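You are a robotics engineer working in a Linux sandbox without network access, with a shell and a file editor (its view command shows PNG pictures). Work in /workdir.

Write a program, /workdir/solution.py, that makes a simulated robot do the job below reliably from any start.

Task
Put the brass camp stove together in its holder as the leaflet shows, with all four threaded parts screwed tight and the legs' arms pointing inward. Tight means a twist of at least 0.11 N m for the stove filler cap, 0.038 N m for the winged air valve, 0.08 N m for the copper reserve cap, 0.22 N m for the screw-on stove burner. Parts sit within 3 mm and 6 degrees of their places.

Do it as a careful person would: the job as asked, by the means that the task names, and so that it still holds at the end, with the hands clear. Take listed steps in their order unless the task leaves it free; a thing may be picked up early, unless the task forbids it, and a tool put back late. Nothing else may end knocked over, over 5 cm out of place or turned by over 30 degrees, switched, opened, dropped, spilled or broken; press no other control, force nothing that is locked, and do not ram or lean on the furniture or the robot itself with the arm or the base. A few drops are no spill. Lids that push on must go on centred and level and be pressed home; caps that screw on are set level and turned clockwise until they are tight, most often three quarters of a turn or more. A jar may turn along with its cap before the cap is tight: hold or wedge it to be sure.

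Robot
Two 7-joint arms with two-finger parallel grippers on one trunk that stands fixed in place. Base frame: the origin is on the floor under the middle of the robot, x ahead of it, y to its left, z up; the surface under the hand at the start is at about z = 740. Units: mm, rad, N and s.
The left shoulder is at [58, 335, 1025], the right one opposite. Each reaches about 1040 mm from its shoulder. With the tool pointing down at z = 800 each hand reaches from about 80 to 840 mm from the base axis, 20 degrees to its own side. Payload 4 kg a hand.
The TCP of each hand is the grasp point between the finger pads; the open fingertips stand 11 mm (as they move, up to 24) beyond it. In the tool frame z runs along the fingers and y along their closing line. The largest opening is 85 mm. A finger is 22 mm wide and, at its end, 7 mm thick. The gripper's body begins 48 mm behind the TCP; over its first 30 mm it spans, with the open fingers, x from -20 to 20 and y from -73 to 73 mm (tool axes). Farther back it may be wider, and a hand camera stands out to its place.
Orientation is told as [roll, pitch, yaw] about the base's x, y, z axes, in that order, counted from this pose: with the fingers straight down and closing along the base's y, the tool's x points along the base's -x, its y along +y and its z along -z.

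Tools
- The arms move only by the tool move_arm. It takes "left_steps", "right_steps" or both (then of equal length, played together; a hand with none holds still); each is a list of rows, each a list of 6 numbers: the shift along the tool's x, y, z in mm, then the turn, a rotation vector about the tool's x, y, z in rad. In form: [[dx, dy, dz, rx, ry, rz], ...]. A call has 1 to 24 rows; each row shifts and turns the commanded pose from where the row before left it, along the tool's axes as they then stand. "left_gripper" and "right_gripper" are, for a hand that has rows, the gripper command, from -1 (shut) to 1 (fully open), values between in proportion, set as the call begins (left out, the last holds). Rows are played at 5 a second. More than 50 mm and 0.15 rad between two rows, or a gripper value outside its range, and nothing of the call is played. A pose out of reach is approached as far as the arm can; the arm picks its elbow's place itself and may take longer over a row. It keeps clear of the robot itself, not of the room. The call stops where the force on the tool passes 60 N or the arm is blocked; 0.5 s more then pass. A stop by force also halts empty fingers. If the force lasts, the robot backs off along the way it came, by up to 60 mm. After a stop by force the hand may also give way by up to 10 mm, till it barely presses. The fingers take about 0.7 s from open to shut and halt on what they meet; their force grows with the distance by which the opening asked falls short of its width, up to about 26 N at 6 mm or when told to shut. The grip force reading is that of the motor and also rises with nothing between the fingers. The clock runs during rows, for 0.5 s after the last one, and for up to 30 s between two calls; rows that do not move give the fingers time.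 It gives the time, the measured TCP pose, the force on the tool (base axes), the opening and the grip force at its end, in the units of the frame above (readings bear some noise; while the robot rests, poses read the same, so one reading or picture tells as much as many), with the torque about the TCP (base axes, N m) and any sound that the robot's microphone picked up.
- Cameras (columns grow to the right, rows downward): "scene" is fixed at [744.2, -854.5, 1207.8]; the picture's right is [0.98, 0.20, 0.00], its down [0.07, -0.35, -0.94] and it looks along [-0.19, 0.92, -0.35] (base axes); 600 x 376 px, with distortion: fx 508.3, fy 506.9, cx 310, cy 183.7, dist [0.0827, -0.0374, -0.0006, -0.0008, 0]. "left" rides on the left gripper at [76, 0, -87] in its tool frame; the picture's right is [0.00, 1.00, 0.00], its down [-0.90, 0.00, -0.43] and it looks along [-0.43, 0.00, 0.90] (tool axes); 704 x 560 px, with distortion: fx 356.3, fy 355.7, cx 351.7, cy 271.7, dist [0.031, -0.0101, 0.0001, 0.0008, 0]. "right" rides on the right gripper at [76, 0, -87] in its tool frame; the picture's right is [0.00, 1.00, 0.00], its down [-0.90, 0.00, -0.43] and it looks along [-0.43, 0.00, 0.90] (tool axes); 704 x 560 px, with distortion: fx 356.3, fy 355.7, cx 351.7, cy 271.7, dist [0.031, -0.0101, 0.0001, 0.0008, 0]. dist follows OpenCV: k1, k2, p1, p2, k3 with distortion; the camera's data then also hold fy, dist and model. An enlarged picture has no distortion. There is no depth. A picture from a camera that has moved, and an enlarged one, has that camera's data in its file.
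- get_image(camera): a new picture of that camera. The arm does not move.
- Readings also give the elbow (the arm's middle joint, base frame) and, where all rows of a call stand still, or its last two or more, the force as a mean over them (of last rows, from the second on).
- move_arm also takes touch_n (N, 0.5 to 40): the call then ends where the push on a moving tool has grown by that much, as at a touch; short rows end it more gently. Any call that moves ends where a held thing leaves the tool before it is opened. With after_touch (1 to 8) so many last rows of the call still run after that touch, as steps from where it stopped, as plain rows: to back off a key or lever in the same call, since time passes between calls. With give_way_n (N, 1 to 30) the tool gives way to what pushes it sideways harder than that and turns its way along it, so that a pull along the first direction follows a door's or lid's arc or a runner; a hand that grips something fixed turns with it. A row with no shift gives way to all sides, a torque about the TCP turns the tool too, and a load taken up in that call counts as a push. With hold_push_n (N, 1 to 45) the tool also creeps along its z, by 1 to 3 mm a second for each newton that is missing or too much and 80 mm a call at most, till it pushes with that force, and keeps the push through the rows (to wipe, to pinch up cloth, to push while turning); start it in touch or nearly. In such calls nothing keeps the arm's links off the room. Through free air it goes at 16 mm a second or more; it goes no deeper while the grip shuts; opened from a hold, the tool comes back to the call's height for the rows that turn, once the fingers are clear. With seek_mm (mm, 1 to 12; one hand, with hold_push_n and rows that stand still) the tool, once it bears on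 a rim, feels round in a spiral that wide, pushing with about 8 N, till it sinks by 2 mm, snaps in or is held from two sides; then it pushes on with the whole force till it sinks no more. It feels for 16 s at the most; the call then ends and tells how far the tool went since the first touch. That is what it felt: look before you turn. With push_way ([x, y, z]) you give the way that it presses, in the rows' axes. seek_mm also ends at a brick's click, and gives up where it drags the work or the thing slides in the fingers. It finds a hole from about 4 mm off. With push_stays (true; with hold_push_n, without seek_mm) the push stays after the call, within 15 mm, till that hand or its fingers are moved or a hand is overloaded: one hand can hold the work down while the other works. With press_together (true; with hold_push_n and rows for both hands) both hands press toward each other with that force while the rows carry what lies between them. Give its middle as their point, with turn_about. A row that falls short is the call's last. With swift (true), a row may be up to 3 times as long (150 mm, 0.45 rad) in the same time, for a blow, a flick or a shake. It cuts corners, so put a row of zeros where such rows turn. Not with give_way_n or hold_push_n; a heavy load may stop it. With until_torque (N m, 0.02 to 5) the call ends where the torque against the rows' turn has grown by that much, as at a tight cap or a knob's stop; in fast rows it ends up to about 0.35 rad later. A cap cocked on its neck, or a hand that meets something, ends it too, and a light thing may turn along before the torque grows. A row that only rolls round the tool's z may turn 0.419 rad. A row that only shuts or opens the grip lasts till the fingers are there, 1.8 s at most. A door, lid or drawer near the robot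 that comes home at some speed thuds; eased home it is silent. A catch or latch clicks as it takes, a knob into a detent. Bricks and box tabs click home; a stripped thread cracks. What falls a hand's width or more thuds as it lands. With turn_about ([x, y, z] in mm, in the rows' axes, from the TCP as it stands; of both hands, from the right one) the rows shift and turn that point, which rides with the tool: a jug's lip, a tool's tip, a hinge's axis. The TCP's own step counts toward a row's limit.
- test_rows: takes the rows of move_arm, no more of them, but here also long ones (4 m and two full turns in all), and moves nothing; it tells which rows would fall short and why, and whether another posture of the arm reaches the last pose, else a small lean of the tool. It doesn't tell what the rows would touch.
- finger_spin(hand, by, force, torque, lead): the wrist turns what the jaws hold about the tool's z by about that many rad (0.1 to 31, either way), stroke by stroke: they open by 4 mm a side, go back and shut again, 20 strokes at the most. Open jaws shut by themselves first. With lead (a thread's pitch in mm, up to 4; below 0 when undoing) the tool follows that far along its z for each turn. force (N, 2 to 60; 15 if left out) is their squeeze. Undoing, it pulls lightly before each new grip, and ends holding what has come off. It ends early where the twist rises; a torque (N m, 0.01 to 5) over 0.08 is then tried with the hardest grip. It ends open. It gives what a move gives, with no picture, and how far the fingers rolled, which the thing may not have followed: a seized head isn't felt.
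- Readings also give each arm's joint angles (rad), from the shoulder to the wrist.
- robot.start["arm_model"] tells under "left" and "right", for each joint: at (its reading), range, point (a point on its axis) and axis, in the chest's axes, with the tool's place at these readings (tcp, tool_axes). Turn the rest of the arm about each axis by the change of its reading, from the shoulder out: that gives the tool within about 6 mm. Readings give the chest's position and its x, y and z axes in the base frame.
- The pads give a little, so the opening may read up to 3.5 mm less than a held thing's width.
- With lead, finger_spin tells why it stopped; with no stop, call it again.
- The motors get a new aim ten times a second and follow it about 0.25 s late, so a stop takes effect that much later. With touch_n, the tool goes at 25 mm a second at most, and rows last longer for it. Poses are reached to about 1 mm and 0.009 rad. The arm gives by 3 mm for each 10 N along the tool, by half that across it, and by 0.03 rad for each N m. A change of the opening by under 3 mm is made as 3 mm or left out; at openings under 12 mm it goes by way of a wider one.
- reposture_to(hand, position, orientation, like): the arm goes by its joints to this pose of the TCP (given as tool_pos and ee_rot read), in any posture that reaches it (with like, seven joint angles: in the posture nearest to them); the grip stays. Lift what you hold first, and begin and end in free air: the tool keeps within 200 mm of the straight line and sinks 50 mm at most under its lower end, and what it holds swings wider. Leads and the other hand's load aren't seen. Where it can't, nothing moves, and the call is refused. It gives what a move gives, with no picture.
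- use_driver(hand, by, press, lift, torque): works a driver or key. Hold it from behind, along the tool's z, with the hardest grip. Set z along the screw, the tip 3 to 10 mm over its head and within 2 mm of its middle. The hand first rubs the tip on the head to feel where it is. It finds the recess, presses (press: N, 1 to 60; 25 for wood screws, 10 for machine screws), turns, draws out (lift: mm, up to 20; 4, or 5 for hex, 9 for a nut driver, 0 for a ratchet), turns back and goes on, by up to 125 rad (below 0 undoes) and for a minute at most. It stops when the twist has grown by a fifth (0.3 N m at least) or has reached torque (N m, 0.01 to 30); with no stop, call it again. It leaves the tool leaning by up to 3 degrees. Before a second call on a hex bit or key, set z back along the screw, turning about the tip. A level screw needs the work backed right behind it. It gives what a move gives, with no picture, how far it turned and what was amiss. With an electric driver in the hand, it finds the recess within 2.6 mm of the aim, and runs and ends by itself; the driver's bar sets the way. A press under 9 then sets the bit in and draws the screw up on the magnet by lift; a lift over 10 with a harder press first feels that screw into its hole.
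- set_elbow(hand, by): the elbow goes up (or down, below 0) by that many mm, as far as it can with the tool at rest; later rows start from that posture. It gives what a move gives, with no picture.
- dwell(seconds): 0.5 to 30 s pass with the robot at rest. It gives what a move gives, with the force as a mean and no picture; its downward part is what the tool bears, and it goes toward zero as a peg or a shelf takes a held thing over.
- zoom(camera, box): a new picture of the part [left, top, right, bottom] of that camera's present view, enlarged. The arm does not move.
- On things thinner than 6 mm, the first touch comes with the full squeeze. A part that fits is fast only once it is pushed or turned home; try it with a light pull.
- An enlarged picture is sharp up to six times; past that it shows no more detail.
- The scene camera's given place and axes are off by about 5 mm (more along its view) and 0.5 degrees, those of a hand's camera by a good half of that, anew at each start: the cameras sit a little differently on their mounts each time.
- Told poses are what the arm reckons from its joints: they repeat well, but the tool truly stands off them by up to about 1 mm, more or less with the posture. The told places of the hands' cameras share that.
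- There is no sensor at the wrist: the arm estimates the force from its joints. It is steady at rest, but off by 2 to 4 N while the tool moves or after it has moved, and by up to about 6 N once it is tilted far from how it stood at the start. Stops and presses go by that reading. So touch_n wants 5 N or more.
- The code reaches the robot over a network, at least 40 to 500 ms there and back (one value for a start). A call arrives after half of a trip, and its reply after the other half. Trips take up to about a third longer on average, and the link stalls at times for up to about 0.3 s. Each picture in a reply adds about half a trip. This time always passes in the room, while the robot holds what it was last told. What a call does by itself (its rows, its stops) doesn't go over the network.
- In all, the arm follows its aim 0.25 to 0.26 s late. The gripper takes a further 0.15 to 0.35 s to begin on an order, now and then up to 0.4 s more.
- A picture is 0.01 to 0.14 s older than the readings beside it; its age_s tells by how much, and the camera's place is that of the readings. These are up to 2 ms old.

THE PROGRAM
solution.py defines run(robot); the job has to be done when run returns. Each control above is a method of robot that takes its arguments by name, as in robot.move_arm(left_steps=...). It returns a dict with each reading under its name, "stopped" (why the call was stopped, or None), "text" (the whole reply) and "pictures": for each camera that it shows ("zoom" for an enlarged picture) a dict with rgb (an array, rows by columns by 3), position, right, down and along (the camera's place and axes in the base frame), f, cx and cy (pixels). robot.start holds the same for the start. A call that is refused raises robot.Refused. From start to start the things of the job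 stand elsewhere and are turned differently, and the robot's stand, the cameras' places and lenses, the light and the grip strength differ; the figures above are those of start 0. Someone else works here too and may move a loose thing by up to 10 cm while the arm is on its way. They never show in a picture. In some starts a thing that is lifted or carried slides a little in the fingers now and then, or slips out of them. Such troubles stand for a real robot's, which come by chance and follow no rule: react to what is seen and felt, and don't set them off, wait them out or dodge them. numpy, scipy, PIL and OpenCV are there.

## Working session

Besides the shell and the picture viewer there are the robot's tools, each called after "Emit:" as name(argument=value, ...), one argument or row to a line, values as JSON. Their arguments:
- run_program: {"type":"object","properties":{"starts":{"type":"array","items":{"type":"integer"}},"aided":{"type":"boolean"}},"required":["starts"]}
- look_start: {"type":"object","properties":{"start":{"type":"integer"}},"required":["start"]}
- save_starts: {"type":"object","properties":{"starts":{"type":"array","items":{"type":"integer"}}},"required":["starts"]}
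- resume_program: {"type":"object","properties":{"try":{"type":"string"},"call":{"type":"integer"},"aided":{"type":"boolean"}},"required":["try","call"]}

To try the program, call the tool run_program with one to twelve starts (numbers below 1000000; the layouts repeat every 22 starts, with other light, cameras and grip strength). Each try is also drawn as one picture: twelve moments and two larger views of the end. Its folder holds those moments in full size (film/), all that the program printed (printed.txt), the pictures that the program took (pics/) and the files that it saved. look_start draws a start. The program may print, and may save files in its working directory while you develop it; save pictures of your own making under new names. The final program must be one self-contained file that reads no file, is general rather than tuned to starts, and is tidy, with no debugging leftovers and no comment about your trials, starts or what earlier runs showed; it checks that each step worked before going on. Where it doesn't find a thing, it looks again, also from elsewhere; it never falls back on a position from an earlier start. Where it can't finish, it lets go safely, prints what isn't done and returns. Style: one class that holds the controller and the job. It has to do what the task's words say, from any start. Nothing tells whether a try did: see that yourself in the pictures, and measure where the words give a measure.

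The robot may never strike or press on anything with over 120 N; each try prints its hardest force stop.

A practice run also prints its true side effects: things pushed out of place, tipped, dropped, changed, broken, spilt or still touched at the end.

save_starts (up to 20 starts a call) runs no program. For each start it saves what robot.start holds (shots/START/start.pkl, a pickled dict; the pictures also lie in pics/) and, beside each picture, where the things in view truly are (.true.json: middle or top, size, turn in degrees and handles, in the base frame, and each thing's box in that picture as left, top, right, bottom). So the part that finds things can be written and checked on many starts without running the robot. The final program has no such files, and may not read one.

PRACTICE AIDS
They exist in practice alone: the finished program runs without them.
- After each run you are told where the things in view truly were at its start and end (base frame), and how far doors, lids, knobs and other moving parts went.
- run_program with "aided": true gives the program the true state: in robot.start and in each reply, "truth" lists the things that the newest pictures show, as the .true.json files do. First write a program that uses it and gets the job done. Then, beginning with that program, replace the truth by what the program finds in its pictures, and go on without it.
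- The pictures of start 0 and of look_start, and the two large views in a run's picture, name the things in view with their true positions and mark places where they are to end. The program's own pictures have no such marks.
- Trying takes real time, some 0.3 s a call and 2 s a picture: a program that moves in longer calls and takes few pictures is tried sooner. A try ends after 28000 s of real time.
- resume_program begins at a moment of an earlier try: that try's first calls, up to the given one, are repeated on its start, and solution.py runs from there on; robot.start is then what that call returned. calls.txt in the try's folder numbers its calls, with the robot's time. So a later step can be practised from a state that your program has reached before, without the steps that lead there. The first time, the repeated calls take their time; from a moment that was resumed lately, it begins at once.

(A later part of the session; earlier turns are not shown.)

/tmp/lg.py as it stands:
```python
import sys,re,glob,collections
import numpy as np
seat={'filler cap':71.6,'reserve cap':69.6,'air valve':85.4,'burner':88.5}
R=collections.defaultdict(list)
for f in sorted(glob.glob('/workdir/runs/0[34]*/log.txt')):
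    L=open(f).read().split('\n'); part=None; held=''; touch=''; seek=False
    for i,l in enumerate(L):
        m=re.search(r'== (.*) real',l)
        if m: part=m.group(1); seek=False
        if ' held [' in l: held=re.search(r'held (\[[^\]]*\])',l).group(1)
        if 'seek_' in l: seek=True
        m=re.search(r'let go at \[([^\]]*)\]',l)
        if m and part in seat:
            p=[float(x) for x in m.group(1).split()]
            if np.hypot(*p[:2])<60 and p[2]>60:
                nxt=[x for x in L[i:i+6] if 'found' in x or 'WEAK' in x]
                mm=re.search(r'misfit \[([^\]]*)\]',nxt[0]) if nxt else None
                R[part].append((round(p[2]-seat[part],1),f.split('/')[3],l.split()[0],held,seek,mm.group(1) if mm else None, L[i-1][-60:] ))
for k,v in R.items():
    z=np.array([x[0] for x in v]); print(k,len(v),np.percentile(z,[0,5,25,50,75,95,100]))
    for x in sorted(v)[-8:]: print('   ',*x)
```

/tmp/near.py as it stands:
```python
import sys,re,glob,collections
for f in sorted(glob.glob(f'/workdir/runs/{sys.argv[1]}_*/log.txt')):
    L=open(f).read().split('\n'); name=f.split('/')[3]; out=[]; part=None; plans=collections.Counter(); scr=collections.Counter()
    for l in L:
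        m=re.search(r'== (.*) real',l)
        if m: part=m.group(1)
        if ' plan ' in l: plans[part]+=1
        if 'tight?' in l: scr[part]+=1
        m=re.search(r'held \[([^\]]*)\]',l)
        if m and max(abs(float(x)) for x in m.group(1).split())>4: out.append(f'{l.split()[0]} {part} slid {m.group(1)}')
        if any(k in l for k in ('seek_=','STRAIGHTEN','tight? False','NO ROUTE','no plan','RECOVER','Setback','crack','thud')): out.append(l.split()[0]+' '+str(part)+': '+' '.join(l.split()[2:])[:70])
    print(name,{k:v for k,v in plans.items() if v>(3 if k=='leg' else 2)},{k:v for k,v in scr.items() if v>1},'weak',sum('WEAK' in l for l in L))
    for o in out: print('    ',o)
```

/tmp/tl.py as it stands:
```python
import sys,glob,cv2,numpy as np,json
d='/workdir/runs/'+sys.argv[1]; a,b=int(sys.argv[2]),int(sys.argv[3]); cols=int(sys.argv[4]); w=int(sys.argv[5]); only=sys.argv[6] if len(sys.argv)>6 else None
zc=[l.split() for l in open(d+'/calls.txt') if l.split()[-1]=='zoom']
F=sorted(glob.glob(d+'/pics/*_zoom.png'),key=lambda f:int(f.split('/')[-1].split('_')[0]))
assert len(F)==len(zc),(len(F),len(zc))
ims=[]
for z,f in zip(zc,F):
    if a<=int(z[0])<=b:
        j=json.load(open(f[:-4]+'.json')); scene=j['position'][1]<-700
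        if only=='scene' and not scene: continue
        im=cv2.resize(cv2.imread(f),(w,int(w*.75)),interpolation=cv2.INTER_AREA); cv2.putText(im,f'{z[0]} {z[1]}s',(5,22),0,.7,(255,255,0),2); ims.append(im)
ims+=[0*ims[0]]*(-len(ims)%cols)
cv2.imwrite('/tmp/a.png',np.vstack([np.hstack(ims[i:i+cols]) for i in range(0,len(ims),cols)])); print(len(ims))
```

Emit:
run_program(
  starts=[2,4,11,12,15,19,25,49,113,116,120,124],
  aided=true,
)

```text
start 2: the program ran to its end; ended at 1413 s after 872 calls; force stops 0; side effects: none; picture: runs/049_start2/film.png
truly, at the start (base frame, mm): spirit cup middle [670.0, 67.0, 746.0], turned 70.0 degrees; inner flame cap middle [800.0, -44.0, 749.0], turned -35.0 degrees; black outer flame cap middle [551.0, -196.0, 752.0], turned 153.0 degrees; stove windshield middle [430.0, -125.0, 775.0], turned 170.0 degrees; stove leg middle [333.0, 8.0, 820.0], turned -133.0 degrees; stove leg middle [369.0, -26.0, 820.0], turned -133.0 degrees; stove leg middle [406.0, -60.0, 820.0], turned -133.0 degrees; iron pot ring middle [497.0, 112.0, 768.0], turned -43.0 degrees; stove filler cap middle [486.0, -186.0, 751.0], turned 28.0 degrees; winged air valve middle [777.0, -360.0, 746.0], turned 18.0 degrees; copper reserve cap middle [631.0, -349.0, 749.0], turned 126.0 degrees; screw-on stove burner middle [789.0, -244.0, 766.0], turned -32.0 degrees; stove frame board middle [436.0, 46.0, 756.0], turned -43.0 degrees; brass stove body middle [610.0, -49.0, 796.0], turned -45.0 degrees; stove leaflet middle [787.0, 187.0, 873.0], turned -40.0 degrees
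truly, at the end (base frame, mm): spirit cup middle [600.0, -49.0, 833.0], turned 100.0 degrees; inner flame cap middle [601.0, -49.0, 879.0], turned 24.0 degrees; black outer flame cap middle [601.0, -49.0, 882.0], turned 123.0 degrees; stove windshield middle [601.0, -50.0, 850.0], turned 59.0 degrees; stove leg middle [641.0, -11.0, 851.0], turned 44.0 degrees; stove leg middle [547.0, -35.0, 851.0], turned 164.0 degrees; stove leg middle [615.0, -104.0, 851.0], turned -76.0 degrees; iron pot ring middle [602.0, -50.0, 914.0], turned -165.0 degrees; stove filler cap middle [569.0, -81.0, 828.0], turned -32.0 degrees; winged air valve middle [569.0, -81.0, 842.0], turned -165.0 degrees; copper reserve cap middle [590.0, -6.0, 824.0], turned 167.0 degrees; screw-on stove burner middle [601.0, -49.0, 857.0], turned -101.0 degrees; door lever middle [644.0, 801.0, 1021.0], turned to -0.0 degrees (shut 0.0, open 40.0); light switch rocker middle [837.0, 554.0, 1193.0], turned to 7.0 degrees (shut -7.0, open 7.0)
truly, parts that move: light switch rocker turns from -7 (shut) to 7 (open) degrees: 7 at the start, 7 to 7 on the way, 7 at the end; door lever turns from 0 (shut) to 40 (open) degrees: -0 at the start, -0 to -0 on the way, -0 at the end
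Setback with the windshield: there is no way to take hold of it.
The stove is put together.
calls 872 real 2303 sim 1412.6

start 4: the program ran to its end; ended at 1588 s after 925 calls; force stops 0; side effects: none; picture: runs/049_start4/film.png
truly, at the start (base frame, mm): spirit cup middle [485.0, 147.0, 758.0], turned 116.0 degrees; inner flame cap middle [805.0, 61.0, 749.0], turned -164.0 degrees; black outer flame cap middle [751.0, 105.0, 752.0], turned 57.0 degrees; stove windshield middle [530.0, -126.0, 775.0], turned -38.0 degrees; stove leg middle [416.0, 116.0, 820.0], turned -137.0 degrees; stove leg middle [450.0, 80.0, 820.0], turned -137.0 degrees; stove leg middle [484.0, 43.0, 820.0], turned -137.0 degrees; iron pot ring middle [589.0, 207.0, 768.0], turned -47.0 degrees; stove filler cap middle [686.0, -269.0, 751.0], turned -49.0 degrees; winged air valve middle [596.0, -74.0, 746.0], turned 159.0 degrees; copper reserve cap middle [803.0, -17.0, 761.0], turned 8.0 degrees; screw-on stove burner middle [911.0, -171.0, 757.0], turned 46.0 degrees; stove frame board middle [523.0, 146.0, 756.0], turned -47.0 degrees; brass stove body middle [681.0, 22.0, 796.0], turned -45.0 degrees; stove leaflet middle [873.0, 274.0, 873.0], turned -46.0 degrees
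truly, at the end (base frame, mm): spirit cup middle [672.0, 21.0, 833.0], turned -64.0 degrees; inner flame cap middle [672.0, 21.0, 879.0], turned -164.0 degrees; black outer flame cap middle [673.0, 21.0, 882.0], turned -34.0 degrees; stove windshield middle [671.0, 22.0, 850.0], turned 3.0 degrees; stove leg middle [712.0, 60.0, 851.0], turned 44.0 degrees; stove leg middle [618.0, 36.0, 851.0], turned 164.0 degrees; stove leg middle [686.0, -33.0, 851.0], turned -75.0 degrees; iron pot ring middle [672.0, 21.0, 914.0], turned 14.0 degrees; stove filler cap middle [640.0, -10.0, 828.0], turned -53.0 degrees; winged air valve middle [640.0, -10.0, 842.0], turned -135.0 degrees; screw-on stove burner middle [672.0, 21.0, 857.0], turned 114.0 degrees
The stove is put together.
calls 925 real 2470 sim 1588.3

start 11: the program ran to its end; ended at 2262 s after 1182 calls; force stops 0; side effects: none; picture: runs/049_start11/film.png
truly, at the start (base frame, mm): spirit cup middle [473.0, 99.0, 758.0], turned -132.0 degrees; inner flame cap middle [785.0, -292.0, 761.0], turned 41.0 degrees; black outer flame cap middle [711.0, -376.0, 752.0], turned -9.0 degrees; stove windshield middle [384.0, -47.0, 782.0], turned -143.0 degrees; stove leg middle [432.0, 25.0, 820.0], turned -130.0 degrees; stove leg middle [471.0, -7.0, 820.0], turned -130.0 degrees; stove leg middle [509.0, -39.0, 820.0], turned -130.0 degrees; iron pot ring middle [591.0, 138.0, 768.0], turned -40.0 degrees; stove filler cap middle [629.0, -286.0, 751.0], turned 42.0 degrees; winged air valve middle [562.0, -89.0, 746.0], turned 56.0 degrees; copper reserve cap middle [530.0, -141.0, 749.0], turned 61.0 degrees; screw-on stove burner middle [950.0, -184.0, 757.0], turned 119.0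 degrees; stove frame board middle [533.0, 69.0, 756.0], turned -40.0 degrees; brass stove body middle [681.0, -49.0, 796.0], turned -45.0 degrees
truly, at the end (base frame, mm): spirit cup middle [672.0, -49.0, 833.0], turned 168.0 degrees; inner flame cap middle [672.0, -49.0, 879.0], turned 59.0 degrees; black outer flame cap middle [672.0, -49.0, 882.0], turned 54.0 degrees; stove windshield middle [672.0, -50.0, 850.0], turned -170.0 degrees; stove leg middle [712.0, -9.0, 851.0], turned 45.0 degrees; stove leg middle [618.0, -34.0, 851.0], turned 165.0 degrees; stove leg middle [686.0, -103.0, 851.0], turned -75.0 degrees; iron pot ring middle [672.0, -50.0, 914.0], turned -165.0 degrees; stove filler cap middle [640.0, -81.0, 828.0], turned 81.0 degrees; winged air valve middle [640.0, -81.0, 842.0], turned 45.0 degrees; copper reserve cap middle [660.0, -5.0, 824.0], turned 58.0 degrees; screw-on stove burner middle [672.0, -49.0, 857.0], turned -49.0 degrees; door lever middle [715.0, 801.0, 1021.0], turned to -0.0 degrees (shut 0.0, open 40.0)
truly, parts that move: door lever turns from 0 (shut) to 40 (open) degrees: -0 at the start, -0 to -0 on the way, -0 at the end
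Setback with the air valve: the fingers did not close on it as they should.
Setback with the windshield: it slipped in the fingers.
The stove is put together.
calls 1182 real 3210 sim 2261.5

start 12: the program ran to its end; ended at 2033 s after 1071 calls; force stops 0; side effects: none; picture: runs/049_start12/film.png
truly, at the start (base frame, mm): spirit cup middle [456.0, -78.0, 746.0], turned -53.0 degrees; inner flame cap middle [686.0, -264.0, 749.0], turned -59.0 degrees; black outer flame cap middle [714.0, 83.0, 752.0], turned -78.0 degrees; stove windshield middle [383.0, 134.0, 787.0], turned -47.0 degrees; stove leg middle [330.0, 98.0, 820.0], turned -137.0 degrees; stove leg middle [364.0, 61.0, 820.0], turned -137.0 degrees; stove leg middle [399.0, 25.0, 820.0], turned -137.0 degrees; iron pot ring middle [502.0, 190.0, 768.0], turned -47.0 degrees; stove filler cap middle [791.0, -244.0, 751.0], turned 170.0 degrees; winged air valve middle [530.0, -153.0, 746.0], turned 144.0 degrees; copper reserve cap middle [901.0, -73.0, 749.0], turned 6.0 degrees; screw-on stove burner middle [546.0, -126.0, 757.0], turned -117.0 degrees; stove frame board middle [436.0, 129.0, 756.0], turned -47.0 degrees; brass stove body middle [610.0, 22.0, 796.0], turned -45.0 degrees; stove burner board middle [744.0, -117.0, 751.0], turned -40.0 degrees
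truly, at the end (base frame, mm): spirit cup middle [601.0, 21.0, 833.0], turned -143.0 degrees; inner flame cap middle [601.0, 21.0, 879.0], turned -24.0 degrees; black outer flame cap middle [600.0, 21.0, 882.0], turned -49.0 degrees; stove windshield middle [601.0, 21.0, 850.0], turned -2.0 degrees; stove leg middle [640.0, 61.0, 851.0], turned 45.0 degrees; stove leg middle [547.0, 35.0, 851.0], turned 165.0 degrees; stove leg middle [615.0, -33.0, 851.0], turned -75.0 degrees; iron pot ring middle [600.0, 20.0, 914.0], turned -45.0 degrees; stove filler cap middle [569.0, -11.0, 828.0], turned -82.0 degrees; winged air valve middle [569.0, -11.0, 842.0], turned -165.0 degrees; copper reserve cap middle [589.0, 64.0, 824.0], turned 105.0 degrees; screw-on stove burner middle [601.0, 21.0, 857.0], turned 90.0 degrees; door lever middle [644.0, 872.0, 1021.0], turned to -0.0 degrees (shut 0.0, open 40.0)
truly, parts that move: door lever turns from 0 (shut) to 40 (open) degrees: -0 at the start, -0 to -0 on the way, -0 at the end
Setback with the filler cap: it is no longer where it was.
Setback with the filler cap: it slipped in the fingers.
Setback with the burner: it slipped in the fingers.
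Setback with the inner flame cap: the hand has no room the way it holds it.
The stove is put together.
calls 1071 real 2966 sim 2032.9

start 15: the program ran to its end; ended at 1647 s after 977 calls; force stops 0; side effects: none; picture: runs/049_start15/film.png
truly, at the start (base frame, mm): spirit cup middle [514.0, -67.0, 746.0], turned 133.0 degrees; inner flame cap middle [643.0, -211.0, 749.0], turned -171.0 degrees; black outer flame cap middle [809.0, -144.0, 764.0], turned 53.0 degrees; stove windshield middle [393.0, 5.0, 782.0], turned -61.0 degrees; stove leg middle [382.0, 132.0, 820.0], turned -132.0 degrees; stove leg middle [419.0, 99.0, 820.0], turned -132.0 degrees; stove leg middle [456.0, 65.0, 820.0], turned -132.0 degrees; iron pot ring middle [545.0, 239.0, 768.0], turned -42.0 degrees; stove filler cap middle [855.0, -25.0, 763.0], turned -153.0 degrees; winged air valve middle [698.0, 173.0, 746.0], turned -130.0 degrees; copper reserve cap middle [798.0, 35.0, 761.0], turned 104.0 degrees; screw-on stove burner middle [750.0, -243.0, 757.0], turned -165.0 degrees; stove frame board middle [485.0, 172.0, 756.0], turned -42.0 degrees; brass stove body middle [645.0, 57.0, 796.0], turned -45.0 degrees; stove leaflet middle [895.0, 258.0, 873.0], turned -46.0 degrees
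truly, at the end (base frame, mm): spirit cup middle [636.0, 56.0, 833.0], turned 131.0 degrees; black outer flame cap middle [636.0, 55.0, 882.0], turned 67.0 degrees; stove windshield middle [636.0, 56.0, 850.0], turned -92.0 degrees; stove leg middle [676.0, 95.0, 851.0], turned 45.0 degrees; stove leg middle [583.0, 71.0, 851.0], turned 164.0 degrees; stove leg middle [650.0, 2.0, 851.0], turned -76.0 degrees; iron pot ring middle [636.0, 56.0, 914.0], turned -166.0 degrees; stove filler cap middle [604.0, 25.0, 828.0], turned -82.0 degrees; winged air valve middle [604.0, 25.0, 842.0], turned 149.0 degrees; screw-on stove burner middle [636.0, 56.0, 857.0], turned -174.0 degrees
Setback with the reserve cap: it is no longer where it was.
Setback with the reserve cap: it slipped in the fingers.
Setback with the reserve cap: it slipped in the fingers.
The stove is put together.
calls 977 real 2513 sim 1646.8

start 19: the program ran to its end; ended at 1919 s after 961 calls; force stops 0; side effects: none; picture: runs/049_start19/film.png
truly, at the start (base frame, mm): spirit cup middle [410.0, 160.0, 758.0], turned 57.0 degrees; inner flame cap middle [845.0, -94.0, 749.0], turned 81.0 degrees; black outer flame cap middle [588.0, -233.0, 752.0], turned -50.0 degrees; stove windshield middle [435.0, -30.0, 775.0], turned 47.0 degrees; stove leg middle [331.0, 150.0, 820.0], turned -133.0 degrees; stove leg middle [367.0, 116.0, 820.0], turned -133.0 degrees; stove leg middle [404.0, 82.0, 820.0], turned -133.0 degrees; iron pot ring middle [496.0, 253.0, 768.0], turned -43.0 degrees; stove filler cap middle [489.0, -151.0, 751.0], turned -176.0 degrees; winged air valve middle [553.0, -206.0, 746.0], turned -43.0 degrees; copper reserve cap middle [761.0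, 28.0, 761.0], turned 40.0 degrees; screw-on stove burner middle [630.0, -106.0, 769.0], turned 100.0 degrees; brass stove body middle [575.0, 57.0, 796.0], turned -45.0 degrees; stove frame board middle [434.0, 187.0, 756.0], turned -43.0 degrees; stove leaflet middle [754.0, 318.0, 873.0], turned -42.0 degrees; stove burner board middle [681.0, -79.0, 751.0], turned -43.0 degrees
truly, at the end (base frame, mm): spirit cup middle [565.0, 57.0, 833.0], turned 117.0 degrees; black outer flame cap middle [566.0, 57.0, 882.0], turned -66.0 degrees; stove windshield middle [566.0, 57.0, 850.0], turned 32.0 degrees; stove leg middle [606.0, 96.0, 851.0], turned 45.0 degrees; stove leg middle [512.0, 72.0, 851.0], turned 164.0 degrees; stove leg middle [580.0, 3.0, 851.0], turned -76.0 degrees; iron pot ring middle [566.0, 57.0, 914.0], turned 15.0 degrees; stove filler cap middle [534.0, 25.0, 828.0], turned 132.0 degrees; winged air valve middle [534.0, 25.0, 842.0], turned -165.0 degrees; copper reserve cap middle [554.0, 100.0, 824.0], turned -37.0 degrees; screw-on stove burner middle [566.0, 57.0, 857.0], turned 88.0 degrees; light switch rocker middle [802.0, 660.0, 1193.0], turned to 7.0 degrees (shut -7.0, open 7.0); stove frame board middle [434.0, 187.0, 756.0], turned -43.0 degrees; stove leaflet middle [754.0, 318.0, 873.0], turned -42.0 degrees
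truly, parts that move: light switch rocker turns from -7 (shut) to 7 (open) degrees: 7 at the start, 7 to 7 on the way, 7 at the end; door lever turns from 0 (shut) to 40 (open) degrees: -0 at the start, -0 to -0 on the way, -0 at the end
The stove is put together.
calls 961 real 2769 sim 1918.9

start 25: the program ran to its end; ended at 1638 s after 900 calls; force stops 0; side effects: none; picture: runs/049_start25/film.png
truly, at the start (base frame, mm): spirit cup middle [641.0, 184.0, 746.0], turned -138.0 degrees; inner flame cap middle [613.0, -257.0, 749.0], turned -97.0 degrees; black outer flame cap middle [670.0, 119.0, 752.0], turned -27.0 degrees; stove windshield middle [455.0, -71.0, 775.0], turned 34.0 degrees; stove leg middle [286.0, 120.0, 820.0], turned -133.0 degrees; stove leg middle [322.0, 86.0, 820.0], turned -133.0 degrees; stove leg middle [359.0, 52.0, 820.0], turned -133.0 degrees; iron pot ring middle [451.0, 224.0, 768.0], turned -43.0 degrees; stove filler cap middle [454.0, 17.0, 751.0], turned -139.0 degrees; winged air valve middle [579.0, -105.0, 758.0], turned -39.0 degrees; copper reserve cap middle [396.0, -35.0, 749.0], turned 1.0 degrees; screw-on stove burner middle [709.0, 32.0, 768.0], turned -173.0 degrees; stove frame board middle [389.0, 158.0, 756.0], turned -43.0 degrees; brass stove body middle [575.0, 57.0, 796.0], turned -45.0 degrees; stove burner board middle [679.0, -99.0, 751.0], turned -45.0 degrees; stove leaflet middle [783.0, 274.0, 873.0], turned -39.0 degrees
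truly, at the end (base frame, mm): spirit cup middle [567.0, 56.0, 833.0], turned -107.0 degrees; inner flame cap middle [567.0, 56.0, 879.0], turned 39.0 degrees; black outer flame cap middle [567.0, 56.0, 882.0], turned -70.0 degrees; stove windshield middle [565.0, 55.0, 850.0], turned 56.0 degrees; stove leg middle [606.0, 96.0, 851.0], turned 45.0 degrees; stove leg middle [512.0, 71.0, 851.0], turned 165.0 degrees; stove leg middle [581.0, 2.0, 851.0], turned -75.0 degrees; iron pot ring middle [567.0, 56.0, 914.0], turned -105.0 degrees; stove filler cap middle [535.0, 24.0, 828.0], turned -87.0 degrees; winged air valve middle [535.0, 24.0, 842.0], turned -180.0 degrees; copper reserve cap middle [555.0, 100.0, 824.0], turned 100.0 degrees; screw-on stove burner middle [566.0, 56.0, 857.0], turned -106.0 degrees; light switch rocker middle [802.0, 660.0, 1193.0], turned to 7.0 degrees (shut -7.0, open 7.0)
truly, parts that move: light switch rocker turns from -7 (shut) to 7 (open) degrees: 7 at the start, 7 to 7 on the way, 7 at the end; door lever turns from 0 (shut) to 40 (open) degrees: -0 at the start, -0 to -0 on the way, -0 at the end
The stove is put together.
calls 900 real 2570 sim 1637.9

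start 49: the program ran to its end; ended at 1860 s after 951 calls; force stops 0; side effects: none; picture: runs/049_start49/film.png
truly, at the start (base frame, mm): spirit cup middle [404.0, 226.0, 758.0], turned -80.0 degrees; inner flame cap middle [234.0, -200.0, 749.0], turned 119.0 degrees; black outer flame cap middle [580.0, -66.0, 752.0], turned 178.0 degrees; stove windshield middle [308.0, -27.0, 775.0], turned -51.0 degrees; stove leg middle [322.0, 216.0, 820.0], turned 179.0 degrees; stove leg middle [321.0, 166.0, 820.0], turned 179.0 degrees; stove leg middle [319.0, 116.0, 820.0], turned 179.0 degrees; iron pot ring middle [509.0, 161.0, 768.0], turned -91.0 degrees; stove filler cap middle [581.0, -192.0, 751.0], turned -129.0 degrees; winged air valve middle [357.0, -290.0, 746.0], turned 24.0 degrees; copper reserve cap middle [471.0, -292.0, 749.0], turned 110.0 degrees; screw-on stove burner middle [569.0, 16.0, 757.0], turned 101.0 degrees; stove frame board middle [419.0, 164.0, 756.0], turned -91.0 degrees; stove burner board middle [410.0, -200.0, 751.0], turned -90.0 degrees; brass stove body middle [447.0, -16.0, 796.0], turned -90.0 degrees
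truly, at the end (base frame, mm): spirit cup middle [440.0, -11.0, 833.0], turned -95.0 degrees; black outer flame cap middle [439.0, -10.0, 882.0], turned 163.0 degrees; stove windshield middle [440.0, -11.0, 850.0], turned -67.0 degrees; stove leg middle [495.0, -11.0, 851.0], turned 0.0 degrees; stove leg middle [412.0, 38.0, 851.0], turned 120.0 degrees; stove leg middle [411.0, -59.0, 851.0], turned -119.0 degrees; iron pot ring middle [440.0, -11.0, 914.0], turned -30.0 degrees; stove filler cap middle [395.0, -10.0, 828.0], turned -158.0 degrees; winged air valve middle [395.0, -10.0, 842.0], turned 31.0 degrees; screw-on stove burner middle [440.0, -10.0, 857.0], turned -54.0 degrees; green t-shirt middle [710.0, -384.0, 775.0], its own corners (two of the hem, then the upper outer ends) [[715.0, -303.0, 742.0], [733.0, -379.0, 741.0], [612.0, -400.0, 741.0], [783.0, -323.0, 743.0]], the middle of its top edge [657.0, -476.0, 742.0], 17% lying open; stove burner board middle [410.0, -200.0, 751.0], turned -90.0 degrees
truly, parts that move: light switch rocker turns from -7 (shut) to 7 (open) degrees: 7 at the start, 7 to 7 on the way, 7 at the end
The stove is put together.
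calls 951 real 2710 sim 1859.4

start 113: the program ran to its end; ended at 1538 s after 855 calls; force stops 0; side effects: none; picture: runs/049_start113/film.png
truly, at the start (base frame, mm): spirit cup middle [641.0, 184.0, 746.0], turned -138.0 degrees; inner flame cap middle [613.0, -257.0, 749.0], turned -97.0 degrees; black outer flame cap middle [670.0, 119.0, 752.0], turned -27.0 degrees; stove windshield middle [455.0, -71.0, 775.0], turned 34.0 degrees; stove leg middle [286.0, 120.0, 820.0], turned -133.0 degrees; stove leg middle [322.0, 86.0, 820.0], turned -133.0 degrees; stove leg middle [359.0, 52.0, 820.0], turned -133.0 degrees; iron pot ring middle [451.0, 224.0, 768.0], turned -43.0 degrees; stove filler cap middle [454.0, 17.0, 751.0], turned -139.0 degrees; winged air valve middle [579.0, -105.0, 758.0], turned -39.0 degrees; copper reserve cap middle [396.0, -35.0, 749.0], turned 1.0 degrees; screw-on stove burner middle [709.0, 32.0, 768.0], turned -173.0 degrees; stove frame board middle [389.0, 158.0, 756.0], turned -43.0 degrees; brass stove body middle [575.0, 57.0, 796.0], turned -45.0 degrees; stove leaflet middle [783.0, 274.0, 873.0], turned -39.0 degrees; stove burner board middle [679.0, -99.0, 751.0], turned -45.0 degrees
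truly, at the end (base frame, mm): spirit cup middle [566.0, 56.0, 833.0], turned -139.0 degrees; black outer flame cap middle [566.0, 57.0, 882.0], turned -72.0 degrees; stove windshield middle [567.0, 55.0, 850.0], turned 36.0 degrees; stove leg middle [606.0, 96.0, 851.0], turned 44.0 degrees; stove leg middle [512.0, 71.0, 851.0], turned 164.0 degrees; stove leg middle [579.0, 3.0, 851.0], turned -76.0 degrees; iron pot ring middle [566.0, 56.0, 914.0], turned 14.0 degrees; stove filler cap middle [534.0, 25.0, 828.0], turned -133.0 degrees; winged air valve middle [534.0, 25.0, 842.0], turned 165.0 degrees; copper reserve cap middle [554.0, 100.0, 824.0], turned 54.0 degrees; screw-on stove burner middle [566.0, 57.0, 857.0], turned -51.0 degrees; light switch rocker middle [802.0, 660.0, 1193.0], turned to 7.0 degrees (shut -7.0, open 7.0)
truly, parts that move: light switch rocker turns from -7 (shut) to 7 (open) degrees: 7 at the start, 7 to 7 on the way, 7 at the end
The stove is put together.
calls 855 real 2441 sim 1538.1

start 116: the program ran to its end; ended at 1690 s after 999 calls; force stops 0; side effects: none; picture: runs/049_start116/film.png
truly, at the start (base frame, mm): spirit cup middle [430.0, 1.0, 746.0], turned -60.0 degrees; inner flame cap middle [824.0, -114.0, 749.0], turned 0.0 degrees; black outer flame cap middle [778.0, -143.0, 764.0], turned 8.0 degrees; stove windshield middle [386.0, 209.0, 787.0], turned -44.0 degrees; stove leg middle [335.0, 170.0, 820.0], turned -134.0 degrees; stove leg middle [371.0, 136.0, 820.0], turned -134.0 degrees; stove leg middle [407.0, 101.0, 820.0], turned -134.0 degrees; iron pot ring middle [501.0, 271.0, 768.0], turned -44.0 degrees; stove filler cap middle [701.0, 151.0, 751.0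], turned 125.0 degrees; winged air valve middle [561.0, -45.0, 746.0], turned 101.0 degrees; copper reserve cap middle [727.0, 29.0, 761.0], turned -30.0 degrees; screw-on stove burner middle [530.0, 30.0, 764.0], turned -153.0 degrees; brass stove body middle [610.0, 93.0, 796.0], turned -45.0 degrees; stove burner board middle [737.0, -87.0, 751.0], turned -33.0 degrees; stove frame board middle [439.0, 206.0, 756.0], turned -44.0 degrees; stove leaflet middle [824.0, 292.0, 873.0], turned -35.0 degrees
truly, at the end (base frame, mm): spirit cup middle [601.0, 92.0, 833.0], turned -31.0 degrees; inner flame cap middle [601.0, 92.0, 879.0], turned 30.0 degrees; black outer flame cap middle [602.0, 92.0, 882.0], turned 35.0 degrees; stove windshield middle [601.0, 91.0, 850.0], turned 6.0 degrees; stove leg middle [641.0, 131.0, 851.0], turned 44.0 degrees; stove leg middle [547.0, 107.0, 851.0], turned 163.0 degrees; stove leg middle [615.0, 38.0, 851.0], turned -75.0 degrees; iron pot ring middle [601.0, 91.0, 914.0], turned 15.0 degrees; stove filler cap middle [569.0, 60.0, 828.0], turned 17.0 degrees; winged air valve middle [569.0, 60.0, 842.0], turned 180.0 degrees; screw-on stove burner middle [601.0, 92.0, 857.0], turned -148.0 degrees; stove frame board middle [439.0, 206.0, 756.0], turned -44.0 degrees
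The stove is put together.
calls 999 real 2593 sim 1690.4

start 120: the program ran to its end; ended at 1571 s after 881 calls; force stops 0; side effects: none; picture: runs/049_start120/film.png
truly, at the start (base frame, mm): spirit cup middle [418.0, 14.0, 746.0], turned -132.0 degrees; inner flame cap middle [742.0, -165.0, 749.0], turned -37.0 degrees; black outer flame cap middle [746.0, 78.0, 752.0], turned -117.0 degrees; stove windshield middle [375.0, 152.0, 787.0], turned 33.0 degrees; stove leg middle [292.0, 133.0, 820.0], turned -135.0 degrees; stove leg middle [327.0, 97.0, 820.0], turned -135.0 degrees; stove leg middle [362.0, 62.0, 820.0], turned -135.0 degrees; iron pot ring middle [461.0, 230.0, 768.0], turned -45.0 degrees; stove filler cap middle [426.0, -74.0, 751.0], turned 126.0 degrees; winged air valve middle [491.0, -79.0, 746.0], turned -107.0 degrees; copper reserve cap middle [633.0, -142.0, 761.0], turned -35.0 degrees; screw-on stove burner middle [502.0, -138.0, 757.0], turned 96.0 degrees; brass stove body middle [575.0, 57.0, 796.0], turned -45.0 degrees; stove frame board middle [397.0, 166.0, 756.0], turned -45.0 degrees; stove leaflet middle [777.0, 296.0, 873.0], turned -41.0 degrees; stove burner board middle [679.0, -99.0, 751.0], turned -45.0 degrees
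truly, at the end (base frame, mm): spirit cup middle [566.0, 57.0, 833.0], turned -162.0 degrees; inner flame cap middle [566.0, 57.0, 879.0], turned -2.0 degrees; black outer flame cap middle [567.0, 58.0, 882.0], turned -131.0 degrees; stove windshield middle [566.0, 57.0, 850.0], turned 48.0 degrees; stove leg middle [605.0, 97.0, 851.0], turned 45.0 degrees; stove leg middle [511.0, 72.0, 851.0], turned 165.0 degrees; stove leg middle [581.0, 3.0, 851.0], turned -74.0 degrees; iron pot ring middle [567.0, 56.0, 914.0], turned -45.0 degrees; stove filler cap middle [534.0, 26.0, 828.0], turned 108.0 degrees; winged air valve middle [534.0, 26.0, 842.0], turned -165.0 degrees; copper reserve cap middle [554.0, 101.0, 824.0], turned -57.0 degrees; screw-on stove burner middle [566.0, 57.0, 857.0], turned 22.0 degrees
Setback with the reserve cap: it is no longer where it was.
The stove is put together.
calls 881 real 2381 sim 1571.3

start 124: the program ran to its end; ended at 1703 s after 982 calls; force stops 0; side effects: none; picture: runs/049_start124/film.png
truly, at the start (base frame, mm): spirit cup middle [439.0, -160.0, 746.0], turned -57.0 degrees; inner flame cap middle [629.0, 69.0, 749.0], turned 77.0 degrees; black outer flame cap middle [491.0, -80.0, 752.0], turned -82.0 degrees; stove windshield middle [407.0, 93.0, 787.0], turned -47.0 degrees; stove leg middle [354.0, 58.0, 820.0], turned -137.0 degrees; stove leg middle [388.0, 21.0, 820.0], turned -137.0 degrees; stove leg middle [422.0, -16.0, 820.0], turned -137.0 degrees; iron pot ring middle [526.0, 148.0, 768.0], turned -47.0 degrees; stove filler cap middle [841.0, -91.0, 751.0], turned -81.0 degrees; winged air valve middle [524.0, -149.0, 746.0], turned -23.0 degrees; copper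 reserve cap middle [690.0, -114.0, 751.0], turned -135.0 degrees; screw-on stove burner middle [579.0, -316.0, 757.0], turned 1.0 degrees; stove frame board middle [460.0, 87.0, 756.0], turned -47.0 degrees; brass stove body middle [610.0, -49.0, 796.0], turned -45.0 degrees
truly, at the end (base frame, mm): spirit cup middle [600.0, -49.0, 833.0], turned -14.0 degrees; inner flame cap middle [602.0, -50.0, 879.0], turned 76.0 degrees; black outer flame cap middle [601.0, -50.0, 882.0], turned -98.0 degrees; stove windshield middle [601.0, -48.0, 850.0], turned -93.0 degrees; stove leg middle [641.0, -11.0, 851.0], turned 44.0 degrees; stove leg middle [548.0, -34.0, 851.0], turned 164.0 degrees; stove leg middle [616.0, -103.0, 851.0], turned -75.0 degrees; iron pot ring middle [601.0, -49.0, 914.0], turned -166.0 degrees; stove filler cap middle [569.0, -81.0, 828.0], turned -31.0 degrees; winged air valve middle [569.0, -81.0, 842.0], turned 165.0 degrees; screw-on stove burner middle [601.0, -49.0, 857.0], turned -118.0 degrees; door lever middle [644.0, 801.0, 1021.0], turned to -0.0 degrees (shut 0.0, open 40.0); light switch rocker middle [837.0, 554.0, 1193.0], turned to 7.0 degrees (shut -7.0, open 7.0)
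truly, parts that move: light switch rocker turns from -7 (shut) to 7 (open) degrees: 7 at the start, 7 to 7 on the way, 7 at the end; door lever turns from 0 (shut) to 40 (open) degrees: -0 at the start, -0 to -0 on the way, -0 at the end
The stove is put together.
calls 982 real 2690 sim 1703.0
```

```bash
cd /workdir; python3 /tmp/near.py 049; grep -h "SHOVE" runs/049_start*/log.txt | grep -v "\[\]"; python3 /tmp/lg.py | grep -E "^[a-z]|049_" | cut -c1-160
```

```text
049_start11 {'air valve': 4, 'pot ring': 3} {} weak 7
     Setback air valve: the air valve: the fingers did not close on it as they should.
     374 air valve: RECOVER 15.9 0.2
     380 air valve: no plan
     Setback windshield: the windshield: it slipped in the fingers.
     845 windshield: RECOVER 46.6 1.3
     1021 leg: STRAIGHTEN
     1107 pot ring: no plan
     1119 pot ring: no plan
     1132 pot ring: no plan
049_start113 {} {} weak 0
     656 outer flame cap: hold_=8 seek_=3 [565.9 57.3 900.8] F [-1.8 -2.7 0.9] Mz 0.06 gap 29.2 
049_start116 {} {} weak 0
     143 filler cap: hold_=8 seek_=3 [567.1 58.4 843.7] F [0. 0.8 0.4] Mz 0.07 gap 25.2 r3 
     860 leg slid 7.3 0.1 3.7
     905 leg: hold_=8 seek_=3 [533.6 110.6 907.8] F [0. 0. 7.4] Mz 0.19 gap 6.3 ince
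     945 leg: hold_=8 seek_=3 [618.4 20.2 907.6] F [1.8 1.5 0.8] Mz 0.36 gap 6.3 r3 
049_start12 {'filler cap': 3, 'air valve': 3, 'burner': 3} {} weak 2
     Setback filler cap: the filler cap: it is no longer where it was.
     124 filler cap: RECOVER 37.5 0.2
     Setback filler cap: the filler cap: it slipped in the fingers.
     162 filler cap: RECOVER 0.0 29.1
     204 filler cap: hold_=8 seek_=3 [567.9 -8.9 844. ] F [0.8 1.6 2. ] Mz -0.04 gap 25.2 r
     292 reserve cap slid -3.  -0.3  4.3
     609 spirit cup: hold_=8 seek_=3 [597.8 19.6 848.3] F [0.9 3.1 1.3] Mz -0.21 gap 48.4 r
     Setback burner: the burner: it slipped in the fingers.
     638 burner: RECOVER 23.2 1.7
     Setback inner flame cap: the inner flame cap: the hand has no room the way it holds it.
     796 inner flame cap: RECOVER 19.9 35.9
     865 outer flame cap: hold_=8 seek_=3 [600.1 20.9 900.8] F [6.4 0.9 5.6] Mz 0.01 gap 29.1 si
     1017 leg: hold_=8 seek_=3 [618. -45.2 913.6] F [ 1.1 -1.4 -2.5] Mz -0.03 gap 6.4
049_start120 {} {} weak 1
     Setback reserve cap: the reserve cap: it is no longer where it was.
     215 reserve cap: RECOVER 35.7 0.1
     684 outer flame cap: hold_=8 seek_=3 [565.3 58.6 901.3] F [-5.7 -3. 9.2] Mz 0.27 gap 29.2 s
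049_start124 {} {} weak 3
     838 leg slid  1.2 -0.3 21.2
     879 leg slid -3.  -0.   4.3
     889 leg: hold_=8 seek_=3 [531.2 -27.9 910.3] F [ 1.8 -4.5 11.4] Mz 0.15 gap 6.8
049_start15 {'reserve cap': 4} {} weak 1
     Setback reserve cap: the reserve cap: it is no longer where it was.
     213 reserve cap: RECOVER 35.2 0.0
     Setback reserve cap: the reserve cap: it slipped in the fingers.
     250 reserve cap: RECOVER 0.0 25.6
     Setback reserve cap: the reserve cap: it slipped in the fingers.
     280 reserve cap: RECOVER 0.0 25.0
     766 outer flame cap slid -3.2 -0.1 12. 
     923 leg: hold_=8 seek_=3 [652.5 -14.9 908.1] F [ 1.1 -1.1 0.3] Mz 0.12 gap 6.4 
049_start19 {'air valve': 3} {} weak 3
     442 air valve: hold_=8 seek_=3 [532.3 26.2 866.6] F [0.9 0.7 7. ] Mz -0.1 gap 24.8 si
049_start2 {'air valve': 3} {} weak 0
     Setback windshield: the windshield: there is no way to take hold of it.
     680 windshield: RECOVER 42.3 0.0
049_start25 {} {} weak 1
     686 outer flame cap: hold_=8 seek_=3 [567.3 57. 900.6] F [-4.9 0.7 10. ] Mz -0.05 gap 29.1 
     736 windshield: hold_=8 seek_=3 [569.2 54.6 879.7] F [-2. 0.8 7.6] Mz 0.02 gap 57.0 si
     803 leg slid -3.6 -0.   5.5
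049_start4 {'air valve': 3} {} weak 0
049_start49 {'air valve': 3} {} weak 5
     897 leg: hold_=8 seek_=3 [405. -73.1 906.7] F [-1.4 3.4 7.8] Mz 0.11 gap 6.3 si
SHOVE ['windshield']
 380   809  SHOVE from [553.7 -84.  750.2] tilt 115
 386   839  SHOVED to [ 566.  -105.1  750.6] 25s
 818  1628  SHOVE from [390.6 -39.  751.6] tilt 19
 824  1647  SHOVED to [370.2 -18.9 751.9] 16s
1107  2137  SHOVE from [668.6 -50.7 911.6] tilt 179
1112  2152  SHOVED to [668.6 -50.7 911.6] 13s
1119  2159  SHOVE from [668.6 -49.5 911. ] tilt 179
1125  2176  SHOVED to [679.9 -39.3 910.3] 19s
1132  2184  SHOVE from [674.8 -44.3 911.2] tilt 179
1138  2201  SHOVED to [677.9 -34.2 911.6] 20s
SHOVE ['windshield']
 794  1353  SHOVE from [385.9 208.6 752.4] tilt 0
 800  1371  SHOVED to [357.2 215.5 753.2] 20s
SHOVE ['windshield']
 767  1575  SHOVE from [434.7 -30.2 740.7] tilt 0
 773  1593  SHOVED to [410.9 -15.9 741. ] 17s
SHOVE ['windshield']
 680  1139  SHOVE from [ 430.1 -125.8  740. ] tilt 0
SHOVE ['windshield']
 703  1303  SHOVE from [454.6 -71.6 740.7] tilt 0
 709  1322  SHOVED to [426.3 -71.1 740.9] 19s
filler cap 93 [-6.4  -2.96 -1.4  -0.7  -0.3   0.48  2.2 ]
reserve cap 90 [-1.2 -0.2  0.1  0.2  0.6  0.9  1.1]
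    0.8 049_start113 232 [-0.7  0.  -0.1] False 0.2 3.8 1.  0.   F [1.8 1.  1.1] Mz 0.1 gap 22.3 r7 the force on the tool ch
    0.9 049_start19 298 [ 0.7 -0.1 -0.3] False 0.4 4.2 2.3 0.  F [0.7 2.4 0.6] Mz 0.01 gap 22.8 r7 the force on the tool ch
air valve 89 [-6.1  -2.56 -1.2  -0.8  -0.3   1.5   2.2 ]
burner 82 [-1.5   -1.195 -0.8   -0.6   -0.4   -0.2    0.   ]
    0.0 049_start120 538 [-0.  -0.2 -0.2] False 0.4 7.3 0.1 0.   1.8 -1.3 -1. ] Mz 0.14 gap 37.6 r5 the force on the tool ch
```

```bash
cd /workdir; awk '$1>=1075' runs/049_start11/log.txt | cut -c1-200; python3 /tmp/tl.py 049_start11 1088 1146 4 450
```

```text
SHOVE ['windshield']
large brass [667.9 -46.6] -45 0.54
large paper [880.2 177.9] -47 0.39
large wood [531.9  68.6] -40 0.64
large wood [ 813.8 -176.2] 135 0.58
hunt pot ring [([589, 138, 768], 0.42), ([552, 339, 751], 0.03)]
hunt burner [([948, -184, 755], 0.49), ([468, 95, 771], 0.15)]
hunt spirit cup [([472, 99, 758], 0.42), ([949, -186, 749], 0.11)]
hunt windshield [([382, -47, 782], 0.38), ([545, 297, 772], 0.26)]
hunt outer flame cap [([708, -374, 756], 0.62), ([545, 266, 765], 0.26)]
hunt inner flame cap [([780, -291, 764], 0.42), ([572, 230, 764], 0.3)]
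hunt air valve [([964, -197, 751], 0.53), ([562, -89, 743], 0.45)]
hunt reserve cap [([529, -142, 749], 0.54)]
hunt filler cap [([629, -287, 750], 0.61), ([958, -193, 753], 0.29)]
Setback with the air valve: the fingers did not close on it as they should.
Setback with the windshield: it slipped in the fingers.
hunt windshield [([359, -30, 784], 0.31), ([546, 45, 789], 0.15)]
1078  2094  body [-0.5  0.4 -0. ] 0.8 0.40 1067
1078  2094  found r [667.9 -46.6 907.4] tilt 0.4 misfit [ 1.8 -1.   0.4  1. ] [3, 0.45, 0.47, 0.88]
1078  2094  plan r seat 0 cost 13 w 28 gap 6 lean 0/0 tip [ 0.  49.3 -4. ] 0s
1087  2110  reach: part moved [ 0.7 -0.1 -1.5] err [ 0.7  0.6 -0.5]
1089  2113  picked 27.4
1093  2115  held [-0.1 -0.1 -1.1] [ 0.8 -0.1 -0.1] 0.64 550
1093  2115  body [ 1.2 -1.5 -0. ] -1.0 0.58 451
1098  2126    touch=5 [635.  -84.3 926.4] F [-1.9  0.9  0.4] Mz 0.19 gap 27.4 
1098  2126  let go at [ -0.2   0.2 158.6]
1100  2130 == pot ring real 3062
1107  2137  body [ 0.   0.3 -0. ] 0.1 0.52 513
1107  2137  found r [668.6 -50.7 911.6] tilt 179.0 misfit [  1.7   3.2 179.   17.1] [2, 0.49, 0.55, 0.83]
1107  2137  no plan
1107  2137  SHOVE from [668.6 -50.7 911.6] tilt 179
1110  2148    touch=7 [684.7  11.4 944.4] F [-0.9 -1.7  5. ] Mz 0.06 gap 0.0 r10 the force on the tool ch
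1112  2152  SHOVED to [668.6 -50.7 911.6] 13s
1112  2152 == pot ring real 3086
1119  2159  body [-0.  0. -0.] 0.0 0.52 523
1119  2159  found r [668.6 -49.5 911. ] tilt 179.3 misfit [  1.2   2.6 179.3  13.2] [2, 0.55, 0.62, 0.91]
1119  2159  no plan
1119  2159  SHOVE from [668.6 -49.5 911. ] tilt 179
1123  2173    touch=7 [625.9 -93.5 923.6] F [-3.8 -2.4  2. ] Mz 0.11 gap 0.0 r14 the force on the tool ch
1125  2176  SHOVED to [679.9 -39.3 910.3] 19s
1125  2176 == pot ring real 3113
1132  2184  body [ 0.1 -0.1 -0. ] 0.3 0.43 782
1132  2184  found r [674.8 -44.3 911.2] tilt 179.1 misfit [  7.2   2.8 179.1  14.5] [2, 0.57, 0.64, 0.89]
1132  2184  no plan
1132  2184  SHOVE from [674.8 -44.3 911.2] tilt 179
1136  2198    touch=7 [ 657.9 -109.3  925. ] F [-2.1 -3.2  2.4] Mz 0.07 gap 0.0 r12 the force on the tool ch
1138  2201  SHOVED to [677.9 -34.2 911.6] 20s
1138  2201 == pot ring real 3142
1145  2210  body [-0.2  0.2 -0. ] 0.2 0.45 784
1145  2210  found r [672.2 -43.3 906.7] tilt 0.8 misfit [ 6.6 -1.7  0.8  1.7] [2, 0.7, 0.76, 0.91]
1145  2210  plan r seat 0 cost 14 w 28 gap 6 lean 1/0 tip [ 0.  49.3 -4. ] 0s
1154  2224  reach: part moved [ 0.6  1.  -0.1] err [-0.9  0.6  0.5]
1156  2226  picked 27.4
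1160  2229  held [1.5 0.  0.1] [0.4 0.3 1. ] 0.65 558
1160  2229  body [ 0.3  0.6 -0. ] -0.1 0.65 475
1165  2240    touch=5 [636.7 -84.4 927.1] F [-0.6  0.   2.5] Mz 0.0 gap 27.4 
1165  2240  let go at [ -0.1   0.9 158.4]
1167  2242 == pot ring real 3192
1174  2250  body [ 0.1 -0.6 -0. ] -0.2 0.43 617
1174  2250  found r [669.3 -49.  907.4] tilt 0.6 misfit [ 0.8 -1.   0.6  0.6] [2, 0.57, 0.61, 0.92]
1181  2257  body [-0.1  0.2 -0. ] -0.1 0.42 782
1181  2257 review [array([ 0.9, -1.5,  2.6,  0. ]), array([ 0.8, -0.2,  1.2,  0.3]), array([0.8, 0.1, 0.7, 0.7]), array([ 1.3, -1. ,  2.1,  1.2]), array([ 0.7, -1.3,  0.6,  0.7])]
The stove is put together.
calls 1182 real 3210 sim 2261.5
16
```

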